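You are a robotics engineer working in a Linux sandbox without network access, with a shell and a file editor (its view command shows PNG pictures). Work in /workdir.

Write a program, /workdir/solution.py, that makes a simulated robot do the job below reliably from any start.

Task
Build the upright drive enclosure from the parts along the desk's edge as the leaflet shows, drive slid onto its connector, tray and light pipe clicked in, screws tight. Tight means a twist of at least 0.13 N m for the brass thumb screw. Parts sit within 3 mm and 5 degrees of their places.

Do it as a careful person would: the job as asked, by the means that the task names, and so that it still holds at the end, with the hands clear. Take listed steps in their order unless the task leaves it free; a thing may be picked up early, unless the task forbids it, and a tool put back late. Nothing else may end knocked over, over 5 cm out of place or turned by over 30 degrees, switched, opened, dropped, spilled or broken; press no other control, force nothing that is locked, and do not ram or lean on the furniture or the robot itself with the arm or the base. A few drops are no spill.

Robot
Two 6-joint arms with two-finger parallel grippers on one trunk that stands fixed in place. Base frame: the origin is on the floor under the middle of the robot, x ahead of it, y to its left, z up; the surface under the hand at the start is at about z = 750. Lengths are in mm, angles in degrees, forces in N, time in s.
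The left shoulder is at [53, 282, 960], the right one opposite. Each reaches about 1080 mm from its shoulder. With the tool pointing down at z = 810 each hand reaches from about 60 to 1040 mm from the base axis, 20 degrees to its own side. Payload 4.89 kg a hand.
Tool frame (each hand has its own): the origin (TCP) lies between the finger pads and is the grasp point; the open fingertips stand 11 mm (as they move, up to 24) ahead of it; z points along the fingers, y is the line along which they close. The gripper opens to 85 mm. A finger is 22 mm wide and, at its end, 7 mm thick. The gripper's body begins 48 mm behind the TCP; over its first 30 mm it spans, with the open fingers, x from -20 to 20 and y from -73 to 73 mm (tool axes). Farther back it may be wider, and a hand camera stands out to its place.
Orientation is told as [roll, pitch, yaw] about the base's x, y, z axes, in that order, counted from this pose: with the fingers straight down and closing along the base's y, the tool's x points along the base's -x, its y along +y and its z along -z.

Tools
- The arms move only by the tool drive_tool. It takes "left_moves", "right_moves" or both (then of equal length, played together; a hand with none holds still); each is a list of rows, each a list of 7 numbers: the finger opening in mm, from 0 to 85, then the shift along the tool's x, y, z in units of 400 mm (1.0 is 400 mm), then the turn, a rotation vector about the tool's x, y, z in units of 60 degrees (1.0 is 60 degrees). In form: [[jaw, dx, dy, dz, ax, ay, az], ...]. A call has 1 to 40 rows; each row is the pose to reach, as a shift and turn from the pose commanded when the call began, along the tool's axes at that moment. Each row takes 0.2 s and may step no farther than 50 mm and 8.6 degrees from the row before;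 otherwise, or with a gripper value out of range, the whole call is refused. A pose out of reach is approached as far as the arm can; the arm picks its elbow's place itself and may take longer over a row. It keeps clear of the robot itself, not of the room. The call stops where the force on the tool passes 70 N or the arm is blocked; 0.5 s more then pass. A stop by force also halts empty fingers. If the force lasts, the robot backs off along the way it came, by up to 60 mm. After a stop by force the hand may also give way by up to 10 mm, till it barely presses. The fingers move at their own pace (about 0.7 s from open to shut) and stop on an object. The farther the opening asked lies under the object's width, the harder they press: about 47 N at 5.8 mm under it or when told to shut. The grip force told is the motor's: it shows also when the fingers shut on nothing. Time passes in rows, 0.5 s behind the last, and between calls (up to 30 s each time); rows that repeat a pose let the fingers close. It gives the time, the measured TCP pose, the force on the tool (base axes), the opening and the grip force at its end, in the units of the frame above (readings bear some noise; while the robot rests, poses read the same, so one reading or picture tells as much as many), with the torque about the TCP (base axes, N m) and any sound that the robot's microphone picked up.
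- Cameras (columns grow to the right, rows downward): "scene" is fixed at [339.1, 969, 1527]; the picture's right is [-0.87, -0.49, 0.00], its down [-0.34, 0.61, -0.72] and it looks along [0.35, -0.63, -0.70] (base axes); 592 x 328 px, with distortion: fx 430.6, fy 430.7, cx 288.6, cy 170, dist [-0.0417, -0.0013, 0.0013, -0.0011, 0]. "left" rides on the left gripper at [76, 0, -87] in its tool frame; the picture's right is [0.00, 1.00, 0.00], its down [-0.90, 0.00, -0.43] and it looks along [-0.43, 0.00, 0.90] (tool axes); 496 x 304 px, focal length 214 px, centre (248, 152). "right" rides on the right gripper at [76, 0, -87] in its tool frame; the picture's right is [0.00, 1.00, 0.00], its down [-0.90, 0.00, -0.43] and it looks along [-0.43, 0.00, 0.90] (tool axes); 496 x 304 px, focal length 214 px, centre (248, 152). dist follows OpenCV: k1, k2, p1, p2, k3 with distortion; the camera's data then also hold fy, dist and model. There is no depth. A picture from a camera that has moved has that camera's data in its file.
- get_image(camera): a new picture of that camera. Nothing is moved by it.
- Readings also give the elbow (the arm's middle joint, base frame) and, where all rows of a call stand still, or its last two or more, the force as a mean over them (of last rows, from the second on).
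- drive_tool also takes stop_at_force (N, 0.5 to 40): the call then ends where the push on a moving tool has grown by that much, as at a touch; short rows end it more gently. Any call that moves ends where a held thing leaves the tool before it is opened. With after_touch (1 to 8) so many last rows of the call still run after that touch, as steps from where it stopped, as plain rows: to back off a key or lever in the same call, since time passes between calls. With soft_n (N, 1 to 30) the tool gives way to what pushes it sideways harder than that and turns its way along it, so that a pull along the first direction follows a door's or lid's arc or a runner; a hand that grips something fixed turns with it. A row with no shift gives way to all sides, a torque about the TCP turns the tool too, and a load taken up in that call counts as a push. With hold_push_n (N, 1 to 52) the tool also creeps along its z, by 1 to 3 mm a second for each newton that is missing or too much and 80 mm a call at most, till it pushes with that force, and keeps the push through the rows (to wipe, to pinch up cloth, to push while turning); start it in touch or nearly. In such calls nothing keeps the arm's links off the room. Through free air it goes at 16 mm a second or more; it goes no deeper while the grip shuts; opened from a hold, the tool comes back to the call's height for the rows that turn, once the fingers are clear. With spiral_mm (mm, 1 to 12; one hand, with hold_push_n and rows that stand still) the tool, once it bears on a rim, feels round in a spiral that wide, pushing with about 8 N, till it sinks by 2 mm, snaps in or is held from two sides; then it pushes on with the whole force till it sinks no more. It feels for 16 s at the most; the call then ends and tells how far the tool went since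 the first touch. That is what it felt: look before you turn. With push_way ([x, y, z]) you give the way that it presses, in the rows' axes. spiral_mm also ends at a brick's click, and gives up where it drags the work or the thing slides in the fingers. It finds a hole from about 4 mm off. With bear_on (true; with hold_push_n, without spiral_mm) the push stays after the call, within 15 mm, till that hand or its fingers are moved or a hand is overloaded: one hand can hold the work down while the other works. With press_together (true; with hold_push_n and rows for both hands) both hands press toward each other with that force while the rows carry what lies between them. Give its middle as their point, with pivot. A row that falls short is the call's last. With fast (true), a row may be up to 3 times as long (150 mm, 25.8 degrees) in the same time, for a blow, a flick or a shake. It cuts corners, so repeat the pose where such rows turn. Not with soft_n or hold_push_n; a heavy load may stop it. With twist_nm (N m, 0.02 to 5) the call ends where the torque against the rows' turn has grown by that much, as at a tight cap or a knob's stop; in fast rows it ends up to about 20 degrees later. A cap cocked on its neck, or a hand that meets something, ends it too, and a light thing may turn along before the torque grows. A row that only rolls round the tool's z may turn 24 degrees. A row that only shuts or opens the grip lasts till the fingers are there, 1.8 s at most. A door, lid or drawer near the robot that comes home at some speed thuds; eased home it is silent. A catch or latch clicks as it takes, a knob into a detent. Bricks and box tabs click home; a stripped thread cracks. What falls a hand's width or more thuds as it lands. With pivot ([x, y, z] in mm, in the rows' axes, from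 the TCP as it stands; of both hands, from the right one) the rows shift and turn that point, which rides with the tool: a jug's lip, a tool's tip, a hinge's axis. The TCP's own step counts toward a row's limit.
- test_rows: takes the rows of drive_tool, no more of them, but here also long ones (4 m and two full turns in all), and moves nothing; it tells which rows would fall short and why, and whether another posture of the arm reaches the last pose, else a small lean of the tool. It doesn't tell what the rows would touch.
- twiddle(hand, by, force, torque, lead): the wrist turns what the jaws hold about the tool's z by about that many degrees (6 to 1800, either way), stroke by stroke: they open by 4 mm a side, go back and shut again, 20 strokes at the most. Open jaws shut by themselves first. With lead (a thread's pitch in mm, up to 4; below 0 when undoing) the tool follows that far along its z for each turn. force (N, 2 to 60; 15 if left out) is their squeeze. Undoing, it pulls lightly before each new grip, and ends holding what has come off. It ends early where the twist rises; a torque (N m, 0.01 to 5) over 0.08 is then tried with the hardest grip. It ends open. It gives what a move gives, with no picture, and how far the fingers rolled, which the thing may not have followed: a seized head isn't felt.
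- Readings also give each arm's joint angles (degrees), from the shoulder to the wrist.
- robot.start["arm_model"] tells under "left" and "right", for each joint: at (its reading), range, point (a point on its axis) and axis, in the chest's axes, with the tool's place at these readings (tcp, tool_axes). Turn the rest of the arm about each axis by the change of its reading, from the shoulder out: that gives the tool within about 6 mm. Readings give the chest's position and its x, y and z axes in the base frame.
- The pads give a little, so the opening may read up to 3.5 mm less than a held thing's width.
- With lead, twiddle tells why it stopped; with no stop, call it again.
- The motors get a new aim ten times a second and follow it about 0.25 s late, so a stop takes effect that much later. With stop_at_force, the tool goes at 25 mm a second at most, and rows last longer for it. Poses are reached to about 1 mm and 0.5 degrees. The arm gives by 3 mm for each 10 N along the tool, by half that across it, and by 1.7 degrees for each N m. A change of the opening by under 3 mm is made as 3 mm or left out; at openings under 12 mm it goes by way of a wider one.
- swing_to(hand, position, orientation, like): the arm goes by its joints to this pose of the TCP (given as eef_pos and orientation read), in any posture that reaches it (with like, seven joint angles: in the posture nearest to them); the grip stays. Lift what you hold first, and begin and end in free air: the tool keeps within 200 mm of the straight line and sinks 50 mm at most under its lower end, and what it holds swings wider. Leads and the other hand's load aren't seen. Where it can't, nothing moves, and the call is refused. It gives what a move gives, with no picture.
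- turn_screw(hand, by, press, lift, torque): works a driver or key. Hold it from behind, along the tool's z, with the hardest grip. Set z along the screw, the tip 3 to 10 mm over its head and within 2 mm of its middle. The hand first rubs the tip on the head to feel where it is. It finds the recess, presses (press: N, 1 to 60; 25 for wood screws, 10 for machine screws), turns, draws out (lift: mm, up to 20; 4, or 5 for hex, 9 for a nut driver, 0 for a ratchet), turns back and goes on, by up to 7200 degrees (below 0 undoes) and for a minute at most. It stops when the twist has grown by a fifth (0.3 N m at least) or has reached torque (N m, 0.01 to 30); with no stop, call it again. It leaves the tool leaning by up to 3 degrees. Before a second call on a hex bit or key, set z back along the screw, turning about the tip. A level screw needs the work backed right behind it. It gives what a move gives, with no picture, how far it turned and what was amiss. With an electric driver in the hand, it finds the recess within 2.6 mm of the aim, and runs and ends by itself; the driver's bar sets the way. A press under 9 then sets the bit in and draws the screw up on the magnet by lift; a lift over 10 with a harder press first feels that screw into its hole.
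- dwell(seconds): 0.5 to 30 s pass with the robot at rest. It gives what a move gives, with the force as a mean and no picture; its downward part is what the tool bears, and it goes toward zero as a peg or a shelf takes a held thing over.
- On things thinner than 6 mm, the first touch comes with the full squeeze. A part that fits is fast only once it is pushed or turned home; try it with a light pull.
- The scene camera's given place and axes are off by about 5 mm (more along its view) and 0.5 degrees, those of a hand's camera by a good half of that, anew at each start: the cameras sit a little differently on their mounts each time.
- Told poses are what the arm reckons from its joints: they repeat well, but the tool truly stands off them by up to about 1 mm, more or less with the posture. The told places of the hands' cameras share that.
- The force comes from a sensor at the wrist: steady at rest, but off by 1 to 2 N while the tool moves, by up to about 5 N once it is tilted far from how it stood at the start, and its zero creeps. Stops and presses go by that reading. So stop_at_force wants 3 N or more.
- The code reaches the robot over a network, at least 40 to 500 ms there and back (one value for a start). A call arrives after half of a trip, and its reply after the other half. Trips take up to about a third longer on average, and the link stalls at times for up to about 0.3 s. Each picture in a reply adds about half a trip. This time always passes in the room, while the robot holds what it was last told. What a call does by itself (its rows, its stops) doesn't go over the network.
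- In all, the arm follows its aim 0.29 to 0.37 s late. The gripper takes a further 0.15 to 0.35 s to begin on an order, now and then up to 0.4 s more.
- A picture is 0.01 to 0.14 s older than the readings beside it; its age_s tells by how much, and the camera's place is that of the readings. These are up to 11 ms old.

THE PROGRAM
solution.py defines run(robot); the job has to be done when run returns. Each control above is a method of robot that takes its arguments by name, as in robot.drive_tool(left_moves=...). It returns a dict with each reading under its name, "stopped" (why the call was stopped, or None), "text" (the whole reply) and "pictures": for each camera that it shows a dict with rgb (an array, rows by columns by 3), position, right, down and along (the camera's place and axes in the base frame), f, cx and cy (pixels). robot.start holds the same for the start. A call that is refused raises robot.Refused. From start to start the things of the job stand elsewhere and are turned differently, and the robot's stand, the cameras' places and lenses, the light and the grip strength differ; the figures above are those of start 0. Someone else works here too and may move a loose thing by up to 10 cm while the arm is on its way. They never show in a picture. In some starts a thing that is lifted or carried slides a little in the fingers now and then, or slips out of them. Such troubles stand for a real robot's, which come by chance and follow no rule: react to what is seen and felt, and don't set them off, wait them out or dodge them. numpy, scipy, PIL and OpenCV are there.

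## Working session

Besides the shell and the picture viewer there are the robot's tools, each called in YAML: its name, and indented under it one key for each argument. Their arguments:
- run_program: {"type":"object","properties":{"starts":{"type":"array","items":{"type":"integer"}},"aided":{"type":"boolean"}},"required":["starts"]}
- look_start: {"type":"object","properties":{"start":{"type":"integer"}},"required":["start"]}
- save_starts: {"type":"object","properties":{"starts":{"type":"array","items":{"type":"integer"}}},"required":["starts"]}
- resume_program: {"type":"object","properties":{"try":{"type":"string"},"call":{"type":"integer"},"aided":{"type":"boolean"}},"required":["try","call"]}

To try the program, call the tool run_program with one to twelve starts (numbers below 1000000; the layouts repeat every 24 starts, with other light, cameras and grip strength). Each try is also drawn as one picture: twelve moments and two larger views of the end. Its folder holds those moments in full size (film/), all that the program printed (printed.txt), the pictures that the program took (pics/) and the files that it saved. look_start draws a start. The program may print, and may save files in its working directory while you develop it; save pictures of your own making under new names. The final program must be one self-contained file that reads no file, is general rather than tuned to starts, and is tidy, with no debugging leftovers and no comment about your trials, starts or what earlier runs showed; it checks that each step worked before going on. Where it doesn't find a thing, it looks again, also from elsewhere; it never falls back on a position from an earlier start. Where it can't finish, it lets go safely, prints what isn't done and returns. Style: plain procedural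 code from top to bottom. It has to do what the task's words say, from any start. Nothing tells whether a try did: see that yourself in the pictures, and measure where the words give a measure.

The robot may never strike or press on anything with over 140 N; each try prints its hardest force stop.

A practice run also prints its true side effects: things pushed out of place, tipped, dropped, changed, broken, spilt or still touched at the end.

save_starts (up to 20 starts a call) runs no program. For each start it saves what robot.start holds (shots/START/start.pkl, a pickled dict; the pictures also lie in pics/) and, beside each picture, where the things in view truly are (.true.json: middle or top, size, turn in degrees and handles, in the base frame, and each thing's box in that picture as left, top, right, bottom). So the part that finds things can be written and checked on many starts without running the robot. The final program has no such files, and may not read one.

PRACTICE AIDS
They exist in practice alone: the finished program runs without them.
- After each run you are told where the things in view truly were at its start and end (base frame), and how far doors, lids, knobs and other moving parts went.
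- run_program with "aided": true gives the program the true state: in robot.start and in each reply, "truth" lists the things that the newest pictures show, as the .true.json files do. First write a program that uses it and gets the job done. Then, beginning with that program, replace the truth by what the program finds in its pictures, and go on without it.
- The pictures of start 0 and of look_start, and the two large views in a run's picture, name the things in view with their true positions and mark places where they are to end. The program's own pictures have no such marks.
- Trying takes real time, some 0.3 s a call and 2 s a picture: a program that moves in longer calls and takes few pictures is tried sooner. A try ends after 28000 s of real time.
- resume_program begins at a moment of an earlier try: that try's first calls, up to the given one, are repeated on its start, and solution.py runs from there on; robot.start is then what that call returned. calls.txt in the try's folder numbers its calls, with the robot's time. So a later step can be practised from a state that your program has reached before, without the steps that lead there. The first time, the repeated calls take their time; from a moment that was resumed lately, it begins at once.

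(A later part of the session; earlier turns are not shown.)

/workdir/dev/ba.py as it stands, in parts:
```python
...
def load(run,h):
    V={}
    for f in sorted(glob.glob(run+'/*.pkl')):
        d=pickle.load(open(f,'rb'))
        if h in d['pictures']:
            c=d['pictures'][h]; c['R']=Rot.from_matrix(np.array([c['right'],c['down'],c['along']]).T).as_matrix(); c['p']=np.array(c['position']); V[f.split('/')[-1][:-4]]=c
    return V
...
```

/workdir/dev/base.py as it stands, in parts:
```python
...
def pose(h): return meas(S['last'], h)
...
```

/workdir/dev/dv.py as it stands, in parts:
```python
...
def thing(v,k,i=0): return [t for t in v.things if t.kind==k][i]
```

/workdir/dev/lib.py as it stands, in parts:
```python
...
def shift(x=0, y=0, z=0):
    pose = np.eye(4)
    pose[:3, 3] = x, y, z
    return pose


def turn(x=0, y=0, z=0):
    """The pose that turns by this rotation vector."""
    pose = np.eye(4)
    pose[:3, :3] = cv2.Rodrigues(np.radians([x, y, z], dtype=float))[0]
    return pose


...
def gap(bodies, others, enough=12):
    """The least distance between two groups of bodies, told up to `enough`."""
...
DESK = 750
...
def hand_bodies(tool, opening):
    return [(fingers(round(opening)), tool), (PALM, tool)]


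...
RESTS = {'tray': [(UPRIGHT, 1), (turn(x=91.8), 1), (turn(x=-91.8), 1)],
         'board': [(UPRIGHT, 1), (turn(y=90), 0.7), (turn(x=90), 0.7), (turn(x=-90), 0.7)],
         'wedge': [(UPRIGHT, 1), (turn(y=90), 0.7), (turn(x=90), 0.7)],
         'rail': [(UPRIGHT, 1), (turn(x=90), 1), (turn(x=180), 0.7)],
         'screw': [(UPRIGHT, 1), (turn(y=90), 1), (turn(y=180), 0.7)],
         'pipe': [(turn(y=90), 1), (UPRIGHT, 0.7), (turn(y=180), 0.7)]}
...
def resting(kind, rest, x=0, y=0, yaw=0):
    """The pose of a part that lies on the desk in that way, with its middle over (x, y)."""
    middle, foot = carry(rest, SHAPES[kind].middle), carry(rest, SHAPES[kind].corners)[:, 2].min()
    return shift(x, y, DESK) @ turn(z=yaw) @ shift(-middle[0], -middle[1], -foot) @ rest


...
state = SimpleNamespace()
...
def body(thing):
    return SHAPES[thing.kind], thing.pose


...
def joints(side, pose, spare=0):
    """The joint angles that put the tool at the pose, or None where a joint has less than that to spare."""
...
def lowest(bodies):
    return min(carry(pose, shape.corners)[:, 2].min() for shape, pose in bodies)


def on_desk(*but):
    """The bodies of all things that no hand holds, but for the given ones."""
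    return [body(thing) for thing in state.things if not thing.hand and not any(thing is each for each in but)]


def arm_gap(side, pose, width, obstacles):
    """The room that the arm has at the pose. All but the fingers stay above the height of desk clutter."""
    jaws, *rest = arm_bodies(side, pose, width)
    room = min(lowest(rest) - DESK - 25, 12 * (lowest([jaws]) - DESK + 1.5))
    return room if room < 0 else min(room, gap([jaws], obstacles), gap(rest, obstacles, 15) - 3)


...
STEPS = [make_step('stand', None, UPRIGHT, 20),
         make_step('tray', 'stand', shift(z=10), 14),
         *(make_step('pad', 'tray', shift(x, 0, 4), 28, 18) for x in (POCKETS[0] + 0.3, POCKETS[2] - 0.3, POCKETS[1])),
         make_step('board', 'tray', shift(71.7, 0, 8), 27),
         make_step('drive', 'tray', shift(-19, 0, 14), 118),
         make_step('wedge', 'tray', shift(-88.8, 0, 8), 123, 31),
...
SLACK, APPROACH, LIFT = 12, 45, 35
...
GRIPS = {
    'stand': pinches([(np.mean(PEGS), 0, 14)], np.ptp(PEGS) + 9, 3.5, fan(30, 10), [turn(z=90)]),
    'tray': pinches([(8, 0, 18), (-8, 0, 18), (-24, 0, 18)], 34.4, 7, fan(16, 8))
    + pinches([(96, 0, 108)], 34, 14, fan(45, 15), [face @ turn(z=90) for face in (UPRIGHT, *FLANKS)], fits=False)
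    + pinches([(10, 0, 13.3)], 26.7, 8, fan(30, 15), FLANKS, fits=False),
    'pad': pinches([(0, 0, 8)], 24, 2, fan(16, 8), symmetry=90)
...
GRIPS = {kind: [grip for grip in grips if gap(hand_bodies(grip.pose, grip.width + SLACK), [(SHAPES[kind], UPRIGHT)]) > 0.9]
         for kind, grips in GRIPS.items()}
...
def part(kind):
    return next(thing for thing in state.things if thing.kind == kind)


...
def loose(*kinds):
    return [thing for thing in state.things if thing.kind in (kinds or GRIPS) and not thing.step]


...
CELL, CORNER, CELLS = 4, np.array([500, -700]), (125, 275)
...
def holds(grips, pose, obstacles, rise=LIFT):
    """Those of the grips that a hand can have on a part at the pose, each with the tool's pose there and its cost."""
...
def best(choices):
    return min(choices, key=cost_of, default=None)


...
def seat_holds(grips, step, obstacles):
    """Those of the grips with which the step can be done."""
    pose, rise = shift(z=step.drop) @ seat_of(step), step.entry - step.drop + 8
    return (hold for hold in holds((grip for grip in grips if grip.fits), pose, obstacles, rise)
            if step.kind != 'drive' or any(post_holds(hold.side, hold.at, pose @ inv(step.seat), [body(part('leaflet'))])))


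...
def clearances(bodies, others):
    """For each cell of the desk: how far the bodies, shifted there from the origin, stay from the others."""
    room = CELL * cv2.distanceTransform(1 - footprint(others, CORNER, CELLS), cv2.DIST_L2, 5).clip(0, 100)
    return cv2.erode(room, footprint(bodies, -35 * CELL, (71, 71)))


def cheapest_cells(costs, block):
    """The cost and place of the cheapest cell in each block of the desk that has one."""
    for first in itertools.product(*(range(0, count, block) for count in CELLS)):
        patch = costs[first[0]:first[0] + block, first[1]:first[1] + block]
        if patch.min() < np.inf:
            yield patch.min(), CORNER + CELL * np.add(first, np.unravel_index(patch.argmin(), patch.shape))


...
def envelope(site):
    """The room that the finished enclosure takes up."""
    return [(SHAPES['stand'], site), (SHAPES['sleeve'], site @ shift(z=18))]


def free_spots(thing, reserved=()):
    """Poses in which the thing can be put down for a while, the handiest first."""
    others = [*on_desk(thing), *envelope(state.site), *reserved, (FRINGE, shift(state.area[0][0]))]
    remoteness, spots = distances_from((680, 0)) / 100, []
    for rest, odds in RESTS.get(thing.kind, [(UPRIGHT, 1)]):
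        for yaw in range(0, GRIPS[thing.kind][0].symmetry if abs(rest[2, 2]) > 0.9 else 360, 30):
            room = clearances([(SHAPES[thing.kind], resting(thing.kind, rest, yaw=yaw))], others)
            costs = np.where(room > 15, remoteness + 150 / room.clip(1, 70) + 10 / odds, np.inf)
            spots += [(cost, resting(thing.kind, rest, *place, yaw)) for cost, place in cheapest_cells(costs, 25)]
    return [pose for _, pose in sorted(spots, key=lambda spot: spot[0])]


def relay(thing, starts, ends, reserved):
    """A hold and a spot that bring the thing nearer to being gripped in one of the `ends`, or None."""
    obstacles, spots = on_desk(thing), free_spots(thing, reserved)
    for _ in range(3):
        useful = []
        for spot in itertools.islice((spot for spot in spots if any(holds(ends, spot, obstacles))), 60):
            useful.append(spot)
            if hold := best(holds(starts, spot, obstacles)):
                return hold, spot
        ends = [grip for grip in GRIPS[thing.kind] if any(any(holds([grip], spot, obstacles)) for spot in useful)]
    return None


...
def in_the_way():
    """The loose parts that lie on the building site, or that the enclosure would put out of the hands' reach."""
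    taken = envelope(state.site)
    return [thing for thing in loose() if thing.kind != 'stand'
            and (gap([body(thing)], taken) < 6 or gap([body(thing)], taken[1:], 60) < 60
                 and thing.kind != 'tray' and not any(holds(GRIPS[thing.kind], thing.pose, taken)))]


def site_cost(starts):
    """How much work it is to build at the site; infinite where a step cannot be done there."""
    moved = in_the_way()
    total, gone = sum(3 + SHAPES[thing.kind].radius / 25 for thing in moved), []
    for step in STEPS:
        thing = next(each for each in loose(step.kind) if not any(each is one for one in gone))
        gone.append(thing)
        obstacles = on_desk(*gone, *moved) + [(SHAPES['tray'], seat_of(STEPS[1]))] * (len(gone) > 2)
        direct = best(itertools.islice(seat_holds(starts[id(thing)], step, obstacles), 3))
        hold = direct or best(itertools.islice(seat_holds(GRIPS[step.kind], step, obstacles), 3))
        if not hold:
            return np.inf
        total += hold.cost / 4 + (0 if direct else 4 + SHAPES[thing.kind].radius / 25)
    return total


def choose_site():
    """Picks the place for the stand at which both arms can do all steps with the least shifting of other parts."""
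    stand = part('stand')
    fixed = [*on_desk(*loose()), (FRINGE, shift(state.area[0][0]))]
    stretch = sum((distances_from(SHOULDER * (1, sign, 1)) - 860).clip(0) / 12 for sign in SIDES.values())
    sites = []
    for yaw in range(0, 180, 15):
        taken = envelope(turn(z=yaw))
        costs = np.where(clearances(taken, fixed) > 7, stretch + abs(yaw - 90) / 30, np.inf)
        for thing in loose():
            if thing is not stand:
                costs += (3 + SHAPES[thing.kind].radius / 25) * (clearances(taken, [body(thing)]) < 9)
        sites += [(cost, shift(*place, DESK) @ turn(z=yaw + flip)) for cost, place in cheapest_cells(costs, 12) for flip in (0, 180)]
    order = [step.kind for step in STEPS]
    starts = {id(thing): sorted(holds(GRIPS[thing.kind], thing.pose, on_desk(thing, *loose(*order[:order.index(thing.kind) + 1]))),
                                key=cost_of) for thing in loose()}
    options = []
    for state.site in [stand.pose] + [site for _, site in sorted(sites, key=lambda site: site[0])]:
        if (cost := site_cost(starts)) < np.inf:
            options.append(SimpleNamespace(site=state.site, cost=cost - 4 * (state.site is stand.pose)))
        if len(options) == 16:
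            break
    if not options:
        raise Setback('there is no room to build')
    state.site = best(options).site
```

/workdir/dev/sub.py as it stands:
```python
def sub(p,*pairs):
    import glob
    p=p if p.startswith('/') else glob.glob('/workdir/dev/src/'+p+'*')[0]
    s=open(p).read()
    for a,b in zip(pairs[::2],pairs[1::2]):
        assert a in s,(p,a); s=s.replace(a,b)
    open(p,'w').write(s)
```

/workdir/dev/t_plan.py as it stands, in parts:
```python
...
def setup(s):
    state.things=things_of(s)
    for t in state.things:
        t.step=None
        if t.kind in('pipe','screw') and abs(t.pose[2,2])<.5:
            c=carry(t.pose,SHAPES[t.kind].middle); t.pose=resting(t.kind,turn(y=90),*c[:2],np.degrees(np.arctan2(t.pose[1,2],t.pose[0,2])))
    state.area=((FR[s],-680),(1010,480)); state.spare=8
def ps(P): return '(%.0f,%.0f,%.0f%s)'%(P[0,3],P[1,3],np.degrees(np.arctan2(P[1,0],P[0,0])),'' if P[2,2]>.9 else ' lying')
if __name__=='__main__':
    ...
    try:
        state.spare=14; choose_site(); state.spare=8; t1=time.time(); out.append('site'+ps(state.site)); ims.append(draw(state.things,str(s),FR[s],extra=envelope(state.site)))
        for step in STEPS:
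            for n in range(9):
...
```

```bash
cd /workdir && cat > /tmp/e.py <<'EOF'
from sub import sub
sub('60','''    moved = in_the_way()
''','''    if (gap(envelope(state.site), on_desk(*loose())) < 4
            or not all(any(seat_holds(GRIPS[step.kind], step, [])) for step in reversed(STEPS))):
        return np.inf
    moved = in_the_way()
''','''np.where(clearances(taken, fixed) > 7, stretch''','''np.where((clearances(taken, fixed) > 3) & (stretch < 11), stretch''',
'cheapest_cells(costs, 12)','cheapest_cells(costs, 8)')
sub('/workdir/dev/t_plan.py','state.spare=14; choose_site(); state.spare=8','state.spare=11; choose_site(); state.spare=6')
EOF
dev/py /tmp/e.py; cat > /tmp/a.py <<'EOF'
from t_plan import *
setup(3); state.spare=6; state.site=shift(820,80,750)@turn(z=-105)
t=part('rail'); print(t.pose); print(RESTS['rail'])
for g in GRIPS['rail']:
    if not g.fits: print(g.side,g.pose[:3,3],g.pose[:3,2],[h.cost for h in holds([g],t.pose,on_desk(t))],[h.cost for h in holds([g],t.pose,[])])
print(gap([body(t)],[body(part('rail holder'))],40))
EOF
dev/py /tmp/a.py
```

```text
[[  0.06  -0.01  -1.   730.89]
 [  1.     0.01   0.06 142.42]
 [  0.01  -1.     0.01 755.73]
 [  0.     0.     0.     1.  ]]
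[(array([[1., 0., 0., 0.],
       [0., 1., 0., 0.],
       [0., 0., 1., 0.],
       [0., 0., 0., 1.]]), 1), (array([[ 1.,  0.,  0.,  0.],
       [ 0.,  0., -1.,  0.],
       [ 0.,  1.,  0.,  0.],
       [ 0.,  0.,  0.,  1.]]), 1), (array([[ 1.,  0.,  0.,  0.],
       [ 0., -1., -0.,  0.],
       [ 0.,  0., -1.,  0.],
       [ 0.,  0.,  0.,  1.]]), 0.7)]
left [ 30.  -20.5   5. ] [ 0.  1. -0.] [np.float64(2.731907466094025)] [np.float64(2.683179753424943)]
right [ 30.  -20.5   5. ] [ 0.  1. -0.] [np.float64(3.8189594294795315)] [np.float64(3.770231716810449)]
left [ 30.  -20.5   5. ] [ 0.  1. -0.] [np.float64(4.19855761385189)] [np.float64(2.6357847147251445)]
right [ 30.  -20.5   5. ] [ 0.  1. -0.] [np.float64(5.676918299557402)] [np.float64(4.1141454004306555)]
left [30.  20.5  5. ] [ 0. -1. -0.] [np.float64(7.359113599066737)] [np.float64(2.6574851879556)]
right [30.  20.5  5. ] [ 0. -1. -0.] [np.float64(8.036739721375472)] [np.float64(3.3351113102643355)]
left [30.  20.5  5. ] [ 0. -1. -0.] [np.float64(7.4441544822543095)] [np.float64(2.7425260711431716)]
right [30.  20.5  5. ] [ 0. -1. -0.] [np.float64(7.736576577319798)] [np.float64(3.03494816620866)]
left [ 39.54 -21.1    5.  ] [-0.71  0.71 -0.  ] [] [np.float64(7.000435254087594)]
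right [ 39.54 -21.1    5.  ] [-0.71  0.71 -0.  ] [] []
left [ 39.54 -21.1    5.  ] [-0.71  0.71 -0.  ] [] []
right [ 39.54 -21.1    5.  ] [-0.71  0.71 -0.  ] [] []
left [39.54 21.1   5.  ] [-0.71 -0.71 -0.  ] [np.float64(11.818429484163172)] [np.float64(7.197300697973843)]
right [39.54 21.1   5.  ] [-0.71 -0.71 -0.  ] [np.float64(11.916532683570498)] [np.float64(7.29540389738117)]
left [39.54 21.1   5.  ] [-0.71 -0.71 -0.  ] [] []
right [39.54 21.1   5.  ] [-0.71 -0.71 -0.  ] [] []
left [ 30.  -0. -16.] [0. 0. 1.] [] []
right [ 30.  -0. -16.] [0. 0. 1.] [] []
left [ 30.  -0. -16.] [0. 0. 1.] [] []
right [ 30.  -0. -16.] [0. 0. 1.] [] []
left [ 39.54  -0.   -16.6 ] [-0.71  0.    0.71] [] []
right [ 39.54  -0.   -16.6 ] [-0.71  0.    0.71] [] []
left [ 39.54  -0.   -16.6 ] [-0.71  0.    0.71] [] []
right [ 39.54  -0.   -16.6 ] [-0.71  0.    0.71] [] []
8.43419614934804
```

```bash
cd /workdir && cat > /tmp/e.py <<'EOF'
from sub import sub
sub('40',"(turn(x=90), 1), (turn(x=180), 0.7)]","(turn(x=90), 1), (turn(y=90), 0.7), (turn(x=180), 0.7)]")
sub('60','''            spots += [(cost, resting(thing.kind, rest, *place, yaw)) for cost, place in cheapest_cells(costs, 25)]
    return [pose for _, pose in sorted(spots, key=lambda spot: spot[0])]''','''            spots += [SimpleNamespace(cost=cost, pose=resting(thing.kind, rest, x, y, yaw))
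                      for cost, x, y in sorted(cheapest_cells(costs, 25))[:12]]
    return [spot.pose for spot in sorted(spots, key=cost_of)]''',
'yield patch.min(), CORNER + CELL * np.add(first, np.unravel_index(patch.argmin(), patch.shape))','yield patch.min(), *CORNER + CELL * np.add(first, np.unravel_index(patch.argmin(), patch.shape))',
'''        sites += [(cost, shift(*place, DESK) @ turn(z=yaw + flip)) for cost, place in cheapest_cells(costs, 8) for flip in (0, 180)]''',
'''        sites += [(*cell, yaw + flip) for cell in cheapest_cells(costs, 8) for flip in (0, 180)]''',
'[site for _, site in sorted(sites, key=lambda site: site[0])]','[shift(x, y, DESK) @ turn(z=yaw) for _, x, y, yaw in sorted(sites)]',
'''        for spot in itertools.islice((spot for spot in spots if any(holds(ends, spot, obstacles))), 60):
            useful.append(spot)
            if hold := best(holds(starts, spot, obstacles)):
                return hold, spot
''','''        for spot in spots:
            if any(holds(ends, spot, obstacles)):
                useful.append(spot)
                if hold := best(holds(starts, spot, obstacles)):
                    return hold, spot
''')
EOF
dev/py /tmp/e.py
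(timeout 550 dev/py dev/t_plan.py pa `seq 0 11` > /tmp/pa.txt 2>&1 &  timeout 550 dev/py dev/t_plan.py pb `seq 12 23` > /tmp/pb.txt 2>&1; wait); cat /tmp/pa.txt /tmp/pb.txt
```

```text
0 54+0s site(712,4,-90) pad:r5->(856,-272,0) rail:r6->(744,-476,90) stand:r7 tray:r8->(824,-604,180) tray:r7 pad:r13 pad:r9 sleeve:l10->(896,-20,-90) pad:l9 board:r7 drive:l5 wedge:r7 rail:r7 sleeve:r9 !!! there is no way to handle the screw
1 9+5s site(836,-32,-75) stand:r8 tray:r11->(836,-464,60) tray:r7 pad:r10 pad:r11 sleeve:l6->(808,324,0) pad:l10 board:r7 drive:l7 wedge:r10 rail:r15 sleeve:l8 screw:l8 screw:r8 pipe:r15
2 8+6s site(708,36,-90) rail:r5->(792,-412,150) stand:l7 tray:r13->(820,-512,180) tray:r7 sleeve:l11->(904,0,90) pad:l10 pad:l9 pad:l7 board:r7 drive:l5 wedge:r7 rail:r7 sleeve:l10 screw:l8 screw:r8 pipe:r7->(860,-54,-90 lying) pipe:r14
3 9+9s site(844,80,-105) stand:l7 tray:r10->(840,-332,60) tray:r8 sleeve:l13->(844,-200,90) pad:l13 sleeve:r6->(872,-296,90) pad:r14 pad:l11 board:r8 drive:l6 wedge:l10 rail:r15->(852,-105,-90 lying) rail:r17 sleeve:r9 screw:l9->(888,272,0) screw:l8 screw:r8 pipe:r10->(712,14,90 lying) pipe:l13
4 10+5s site(788,12,-75) stand:l6 tray:r9->(736,-444,-150) tray:r7 pad:l10 pad:l9 pad:l7 board:r7 drive:l6 wedge:l8 rail:l16 sleeve:l6 screw:l8 screw:r8 pipe:r15
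5 10+6s site(832,-160,-75) stand:r6 tray:r14->(748,-480,180) tray:r7 pad:r9 pad:r9 pad:r11 board:r7 drive:r6 wedge:r7 rail:l13 sleeve:l10 screw:r7->(796,80,0) screw:r9 screw:r8 pipe:r14
6 13+0s site(852,124,-105) sleeve:l6->(708,292,90) sleeve:l5->(708,292,90) sleeve:l5->(708,292,90) sleeve:l5->(708,292,90) sleeve:l5->(708,292,90) sleeve:l5->(708,292,90) sleeve:l5->(708,292,90) sleeve:l5->(708,292,90) sleeve:l5->(708,292,90) !!! loop
7 15+0s site(664,-352,90) stand:r7 tray:r7 pad:r9 pad:r9 sleeve:l9->(876,0,90) pad:l6->(680,48,0) pad:r6 board:r8 drive:r10 wedge:r6 !!! there is no way to handle the rail
8 10+5s site(860,0,-90) stand:l8 tray:r10->(840,-312,60) tray:r7 pad:l8->(884,200,30) pad:l10 pad:l11 pad:r9 board:r8 drive:l8 wedge:l9 rail:l14 sleeve:l9 screw:l8 screw:r9 pipe:r15
9 19+0s site(784,76,-120) stand:l6 tray:r6->(787,-391,-120 lying) tray:r11->(800,-196,90) tray:r7 pad:l10 pad:l9 pad:l7 board:r7 drive:l6 wedge:l8 rail:l10 sleeve:l6 screw:l8 screw:r8 !!! there is no way to handle the pipe
10 10+11s site(820,4,-90) stand:r7 tray:r6->(780,-535,180 lying) tray:r11->(780,-444,-150) tray:r7 sleeve:r12->(856,-312,90) pad:l14->(680,-60,0) pad:l9 sleeve:r6->(856,-404,90) screw:r9->(680,8,0) pad:r19->(816,200,0) pad:r9 pad:l8 board:r7 drive:l7 wedge:r10 rail:l9 sleeve:r8 screw:l10 screw:r8 pipe:r15
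11 10+7s site(712,72,90) screw:r6->(852,-88,0) stand:l7 tray:r8 pad:l9 sleeve:l11->(920,40,90) pad:l9 pad:r7 board:r7 drive:l5 wedge:r6 rail:l9 sleeve:l10 screw:l10->(896,100,0) screw:r8 screw:l9 pipe:l14
12 16+0s site(820,4,90) stand:r6 tray:r5->(761,-428,90 lying) tray:r13->(800,-516,180) tray:r7 pad:r9 drive:r6->(784,-252,90) pad:l7->(676,-84,0) pad:r9 pad:r9 board:r9 drive:r7 wedge:r7 !!! there is no way to handle the rail
13 8+7s site(668,-28,-90) pad:r7->(764,64,60) rail:r5->(748,-456,0) stand:r7 tray:r8 pad:r10 pad:r9 pad:r8 board:r7 drive:l5 wedge:r6 rail:r7 sleeve:l6 screw:r8 screw:r7 pipe:r7->(811,74,120 lying) pipe:l14
14 19+0s site(668,108,-90) stand:l7 tray:r7->(903,-80,-90 lying) tray:l10->(848,-76,90) tray:r7 pad:r9 pad:r9 pad:r7 board:r7 drive:l5 wedge:r8 rail:l13 sleeve:l5 screw:l8 screw:r7 !!! there is no way to handle the pipe
15 9+9s site(712,-8,90) pad:r6->(832,-132,0) pad:l8->(792,108,30) stand:l8 tray:r6 pad:r17 sleeve:r13->(868,-344,90) pad:l11 pad:r7 board:r7 drive:l6 wedge:r6 rail:l7 sleeve:r6 screw:r8 screw:r8 pipe:l8->(879,106,120 lying) pipe:l14
16 9+8s site(876,4,90) stand:l8 tray:r10->(840,-356,60) tray:r8 pad:l11->(728,44,0) pad:r11 sleeve:l16->(776,-400,120) pad:l13 pad:l9 board:r12 drive:l10 wedge:r10 rail:l10->(728,51,-90 lying) rail:r13 sleeve:r10 screw:r8->(728,44,0) screw:r9 screw:l9 pipe:r17
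17 10+5s site(712,-92,90) pad:r5->(832,-268,0) pad:r9->(928,60,30) stand:r8 tray:r6 pad:r9 pad:l14 pad:r6 board:r7 drive:l6 wedge:r6 rail:r10 sleeve:l7 screw:r8 screw:r8 pipe:r14
18 8+9s site(820,12,-90) stand:l6 tray:r7 screw:l5->(700,380,0) pad:l9 sleeve:l13->(808,-268,90) pad:l10 pad:l7 board:r7 drive:l6 wedge:l9 rail:r13 sleeve:r8 screw:l8 screw:l5->(680,0,0) screw:r8 pipe:l13
19 11+5s site(760,28,120) stand:r6 tray:r6 pad:r10 pad:r9 pad:r7 board:r7 drive:l6 wedge:r7 rail:l8 sleeve:l6 screw:r8 screw:r8 pipe:r13
20 11+8s site(796,20,105) stand:l6 tray:r10->(796,-380,60) tray:r7 pad:l9 pad:r9 pad:r7 board:r8 drive:l6 wedge:r7 rail:r10 sleeve:l7 screw:r8 screw:r5->(664,0,0) screw:l7 pipe:r7->(668,2,90 lying) pipe:l14
21 9+5s site(712,-140,90) rail:l9->(872,172,30) stand:r6 tray:r9->(824,-508,180) tray:r7 pad:r9 pad:r9 pad:r7 board:r7 drive:r6 wedge:r6 rail:l9 sleeve:l8 screw:r7 screw:r8 pipe:r9->(848,50,90 lying) pipe:l14
22 10+5s site(820,-32,120) stand:r6 tray:r9->(804,-344,90) tray:r7 pad:r9 pad:r9 pad:r8 board:r7 drive:r8 wedge:r9 rail:r12 sleeve:l7 screw:r9 screw:r8 pipe:r5->(680,-50,90 lying) pipe:r17
23 14+0s site(712,-44,-90) pad:l7->(812,112,0) stand:l6 tray:r6 pad:l10 pad:r10->(844,140,0) pad:r10 pad:l7 board:r7 drive:l5 wedge:r7 rail:r9 !!! there is no way to handle the sleeve
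```

```bash
cd /workdir && python3 -c "
import cv2,numpy as np
cv2.imwrite('v/pab.png',np.vstack([cv2.imread('v/pa.png'),cv2.imread('v/pb.png')]))"; cat > /tmp/e.py <<'EOF'
from sub import sub
sub('/workdir/dev/t_plan.py',"t1=time.time()\n    print","t1=time.time(); pickle.dump(([dict(vars(t),step=t.step and [x is t.step for x in STEPS].index(True)) for t in state.things],state.site),open(f'/tmp/fail{s}.pkl','wb'))\n    print",
"def ps(P)","""def failed(s):
    setup(s); T,state.site=pickle.load(open(f'/tmp/fail{s}.pkl','rb')); state.spare=6
    state.things=[SimpleNamespace(**dict(t,step=None if t['step'] is None else STEPS[t['step']])) for t in T]
def why(t,grips=None):
    for g in grips or GRIPS[t.kind]:
        for yaw in range(0,360,g.symmetry):
            at=t.pose@turn(z=yaw)@g.pose; P=at,at@shift(z=-APPROACH),shift(z=LIFT)@at
            if lowest(hand_bodies(at,g.width))<748 or any(joints(g.side,p,6) is None for p in P): continue
            print('  ',g.side,g.fits,at[:3,2],at[:3,0],'desk %.0f'%arm_gap(g.side,at,g.width+SLACK,[]),[(u.kind,int(r)) for u in state.things if u is not t and (r:=min(arm_gap(g.side,p,g.width+SLACK,[body(u)]) for p in P))<min(2,arm_gap(g.side,at,g.width+SLACK,[]))])
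def ps(P)""")
EOF
dev/py /tmp/e.py; (timeout 550 dev/py dev/t_plan.py pc 0 7 9 > /tmp/pa.txt 2>&1 &  timeout 550 dev/py dev/t_plan.py pd 12 14 23 > /tmp/pb.txt 2>&1; wait)
cat > /tmp/a.py <<'EOF'
from t_plan import *
for s,k in (0,'screw'),(7,'rail'),(9,'pipe'),(12,'rail'),(14,'pipe'),(23,'sleeve'):
    failed(s)
    for t in loose(k): print(s,k,ps(t.pose)); why(t)
EOF
dev/py /tmp/a.py | cut -c1-150 | awk '/^[0-9]/{n=0} {if(n++<14)print}'
```

```text
0 screw (845,-152,127)
   right True [-0.01  0.02 -1.  ] [ 0.6  -0.8  -0.02] desk 12 []
   right True [-0.01  0.02 -1.  ] [ 0.92 -0.39 -0.01] desk 12 []
   right True [-0.01  0.02 -1.  ] [0.8 0.6 0. ] desk 12 []
   right True [-0.01  0.02 -1.  ] [0.39 0.92 0.01] desk 12 []
   right True [-0.01  0.02 -1.  ] [-0.12  0.99  0.02] desk 12 []
   right True [-0.01  0.02 -1.  ] [-0.6   0.8   0.02] desk 12 []
   right True [-0.01  0.02 -1.  ] [-0.92  0.39  0.01] desk 12 []
   right True [-0.01  0.02 -1.  ] [-0.99 -0.12  0.  ] desk 12 []
   right True [-0.01  0.02 -1.  ] [-0.8 -0.6 -0. ] desk 12 []
   right True [-0.01  0.02 -1.  ] [-0.39 -0.92 -0.01] desk 12 []
   right True [-0.01  0.02 -1.  ] [ 0.12 -0.99 -0.02] desk 12 []
   right True [-0.01  0.02 -1.  ] [-0.6   0.8   0.02] desk 12 []
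   right True [-0.01  0.02 -1.  ] [-0.92  0.39  0.01] desk 12 []
0 screw (721,-170,180 lying)
   left False [ 0.  0. -1.] [-1.  0. -0.] desk 12 [('sleeve', -3), ('tray', -4)]
   right False [ 0.  0. -1.] [-1.  0. -0.] desk 12 [('sleeve', -3), ('tray', -4)]
   left False [ 0.  0. -1.] [ 1. -0.  0.] desk 12 [('sleeve', -3), ('tray', -4)]
   left False [ 0.71 -0.   -0.71] [-0.71  0.   -0.71] desk -13 []
   right False [ 0.71 -0.   -0.71] [-0.71  0.   -0.71] desk -13 []
   left False [ 0.71 -0.   -0.71] [ 0.71 -0.    0.71] desk 12 []
7 rail (774,53,-88)
   left True [ 0.02  0.   -1.  ] [-0.03  1.    0.  ] desk 12 [('rail holder', -4)]
   left True [ 0.02  0.   -1.  ] [ 0.03 -1.   -0.  ] desk 12 [('rail holder', -4)]
   right True [ 0.02  0.   -1.  ] [-0.03  1.    0.  ] desk 12 [('rail holder', -4)]
   right True [ 0.02  0.   -1.  ] [ 0.03 -1.   -0.  ] desk 12 [('rail holder', -4)]
   left True [ 0.02  0.   -1.  ] [ 0.03 -1.   -0.  ] desk 12 [('rail holder', -4)]
   left True [ 0.02  0.   -1.  ] [-0.03  1.    0.  ] desk 12 [('rail holder', -4)]
   right True [ 0.02  0.   -1.  ] [ 0.03 -1.   -0.  ] desk 12 [('rail holder', -4)]
   right True [ 0.02  0.   -1.  ] [-0.03  1.    0.  ] desk 12 [('rail holder', -4)]
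   left True [ 0.02  0.   -1.  ] [-0.03  1.    0.  ] desk 12 [('rail holder', -4)]
   left True [ 0.02  0.   -1.  ] [ 0.03 -1.   -0.  ] desk 12 [('rail holder', -4)]
   right True [ 0.02  0.   -1.  ] [-0.03  1.    0.  ] desk 12 [('rail holder', -4)]
   right True [ 0.02  0.   -1.  ] [ 0.03 -1.   -0.  ] desk 12 [('rail holder', -4)]
   left True [ 0.02  0.   -1.  ] [ 0.03 -1.   -0.  ] desk 12 [('rail holder', -4)]
9 pipe (705,-186,-69 lying)
   right True [-0.21  0.54 -0.82] [ 0.29 -0.77 -0.57] desk 9 [('parts holder', -1)]
   right True [-0.21  0.54 -0.82] [-0.29  0.77  0.57] desk 12 [('parts holder', -1)]
   right True [-0.25  0.66 -0.71] [ 0.25 -0.66 -0.71] desk -13 []
   right True [-0.25  0.66 -0.71] [-0.25  0.66  0.71] desk 12 [('parts holder', -1)]
   right True [-0.29  0.77 -0.57] [-0.21  0.54  0.82] desk 12 [('parts holder', -1)]
   left False [-0.  0. -1.] [ 0.36 -0.93 -0.  ] desk 12 [('parts holder', -4)]
   right False [-0.  0. -1.] [ 0.36 -0.93 -0.  ] desk 12 [('parts holder', -4)]
   left False [-0.  0. -1.] [-0.36  0.93  0.  ] desk 12 [('parts holder', -4)]
   right False [-0.  0. -1.] [-0.36  0.93  0.  ] desk 12 [('parts holder', -4)]
   left False [ 0.15 -0.39 -0.91] [ 0.32 -0.85  0.42] desk 12 [('parts holder', -3)]
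   right False [ 0.15 -0.39 -0.91] [ 0.32 -0.85  0.42] desk 12 [('parts holder', -3)]
   left False [ 0.15 -0.39 -0.91] [-0.32  0.85 -0.42] desk 12 [('parts holder', -3)]
   right False [ 0.15 -0.39 -0.91] [-0.32  0.85 -0.42] desk 12 [('parts holder', -3)]
12 rail (899,130,-89)
   left True [ 0.02  0.   -1.  ] [-0.02  1.    0.  ] desk 12 [('tray', -4)]
   left True [ 0.02  0.   -1.  ] [ 0.02 -1.   -0.  ] desk 12 [('tray', -4)]
   left True [ 0.02  0.   -1.  ] [ 0.02 -1.   -0.  ] desk 12 [('tray', -4)]
   left True [ 0.02  0.   -1.  ] [-0.02  1.    0.  ] desk 12 [('tray', -4)]
   left True [ 0.02  0.   -1.  ] [-0.02  1.    0.  ] desk 12 [('board', -1), ('tray', -4)]
   left True [ 0.02  0.   -1.  ] [ 0.02 -1.   -0.  ] desk 12 [('leaflet', -6)]
   left True [ 0.02  0.   -1.  ] [ 0.02 -1.   -0.  ] desk 12 [('board', -1), ('tray', -4)]
   left True [ 0.02  0.   -1.  ] [-0.02  1.    0.  ] desk 12 [('sleeve', -7), ('leaflet', -6)]
   left True [ 0.02  0.26 -0.97] [-0.02  0.97  0.26] desk 12 [('board', 1), ('tray', -4)]
   left True [ 0.02 -0.26 -0.97] [ 0.01 -0.97  0.26] desk 12 [('leaflet', -11)]
   left True [ 0.02  0.26 -0.97] [ 0.02 -0.97 -0.26] desk 12 [('board', 1), ('tray', -4)]
   left True [ 0.02 -0.26 -0.97] [-0.01  0.97 -0.26] desk 12 [('sleeve', -3), ('leaflet', -11)]
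   left True [ 0.02 -0.26 -0.97] [-0.01  0.97 -0.26] desk 12 [('sleeve', -3), ('leaflet', -11)]
14 pipe (760,-236,82 lying)
   left True [-0.08 -0.57 -0.82] [ 0.11  0.81 -0.57] desk 9 [('sleeve', 0), ('tray', 0), ('screw', -8), ('parts holder', 0)]
   right True [-0.08 -0.57 -0.82] [ 0.11  0.81 -0.57] desk 9 [('parts holder', 0)]
   left True [-0.08 -0.57 -0.82] [-0.11 -0.81  0.57] desk 12 [('sleeve', 0), ('tray', 0), ('screw', -8), ('parts holder', 0)]
   right True [-0.08 -0.57 -0.82] [-0.11 -0.81  0.57] desk 12 [('parts holder', 0)]
   left True [-0.1  -0.7  -0.71] [ 0.1   0.7  -0.71] desk -13 []
   right True [-0.1  -0.7  -0.71] [ 0.1   0.7  -0.71] desk -13 []
   left True [-0.1  -0.7  -0.71] [-0.1  -0.7   0.71] desk 12 [('board', -7), ('rail', 0), ('sleeve', -30), ('tray', -28), ('drive', -8), ('screw', -34
   right True [-0.1  -0.7  -0.71] [-0.1  -0.7   0.71] desk 12 [('parts holder', 0)]
   left True [-0.11 -0.81 -0.57] [-0.08 -0.57  0.82] desk 12 [('board', -35), ('wedge', -2), ('rail', -30), ('sleeve', -44), ('tray', -46), ('drive', 
   right True [-0.11 -0.81 -0.57] [-0.08 -0.57  0.82] desk 12 [('parts holder', -1)]
   right False [ 0. -0. -1.] [ 0.14  0.99 -0.  ] desk 12 [('parts holder', -2)]
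   right False [ 0. -0. -1.] [-0.14 -0.99  0.  ] desk 12 [('parts holder', -2)]
   right False [ 0.06  0.42 -0.91] [0.12 0.9  0.42] desk 12 [('parts holder', -2)]
23 sleeve (925,297,-9)
   left True [-0.01 -0.07 -1.  ] [-0.99  0.15 -0.  ] desk 12 [('leaflet', -5)]
   left True [ 0.16 -0.1  -0.98] [-0.98  0.13 -0.17] desk 12 [('leaflet', -7)]
   left True [-0.01 -0.07 -1.  ] [-0.99  0.15 -0.  ] desk 12 [('leaflet', -11)]
   left True [ 0.33 -0.12 -0.94] [-0.93  0.12 -0.34] desk 12 [('leaflet', -9)]
   left True [-0.18 -0.04 -0.98] [-0.97  0.16  0.17] desk 12 [('leaflet', -8)]
   left True [ 0.16 -0.1  -0.98] [-0.98  0.13 -0.17] desk 12 [('leaflet', -10)]
   left True [ 0.16 -0.1  -0.98] [-0.98  0.13 -0.17] desk 12 [('leaflet', 0)]
   left True [ 0.49 -0.14 -0.86] [-0.86  0.09 -0.5 ] desk 12 [('leaflet', -11)]
   left True [ 0.33 -0.12 -0.94] [-0.93  0.12 -0.34] desk 12 [('leaflet', -9)]
   left True [ 0.33 -0.12 -0.94] [-0.93  0.12 -0.34] desk 12 [('leaflet', -6)]
   left True [ 0.63 -0.15 -0.76] [-0.76  0.07 -0.64] desk 12 [('leaflet', -13)]
   left True [ 0.49 -0.14 -0.86] [-0.86  0.09 -0.5 ] desk 12 [('leaflet', -8)]
   left True [ 0.49 -0.14 -0.86] [-0.86  0.09 -0.5 ] desk 12 [('leaflet', -8)]
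```

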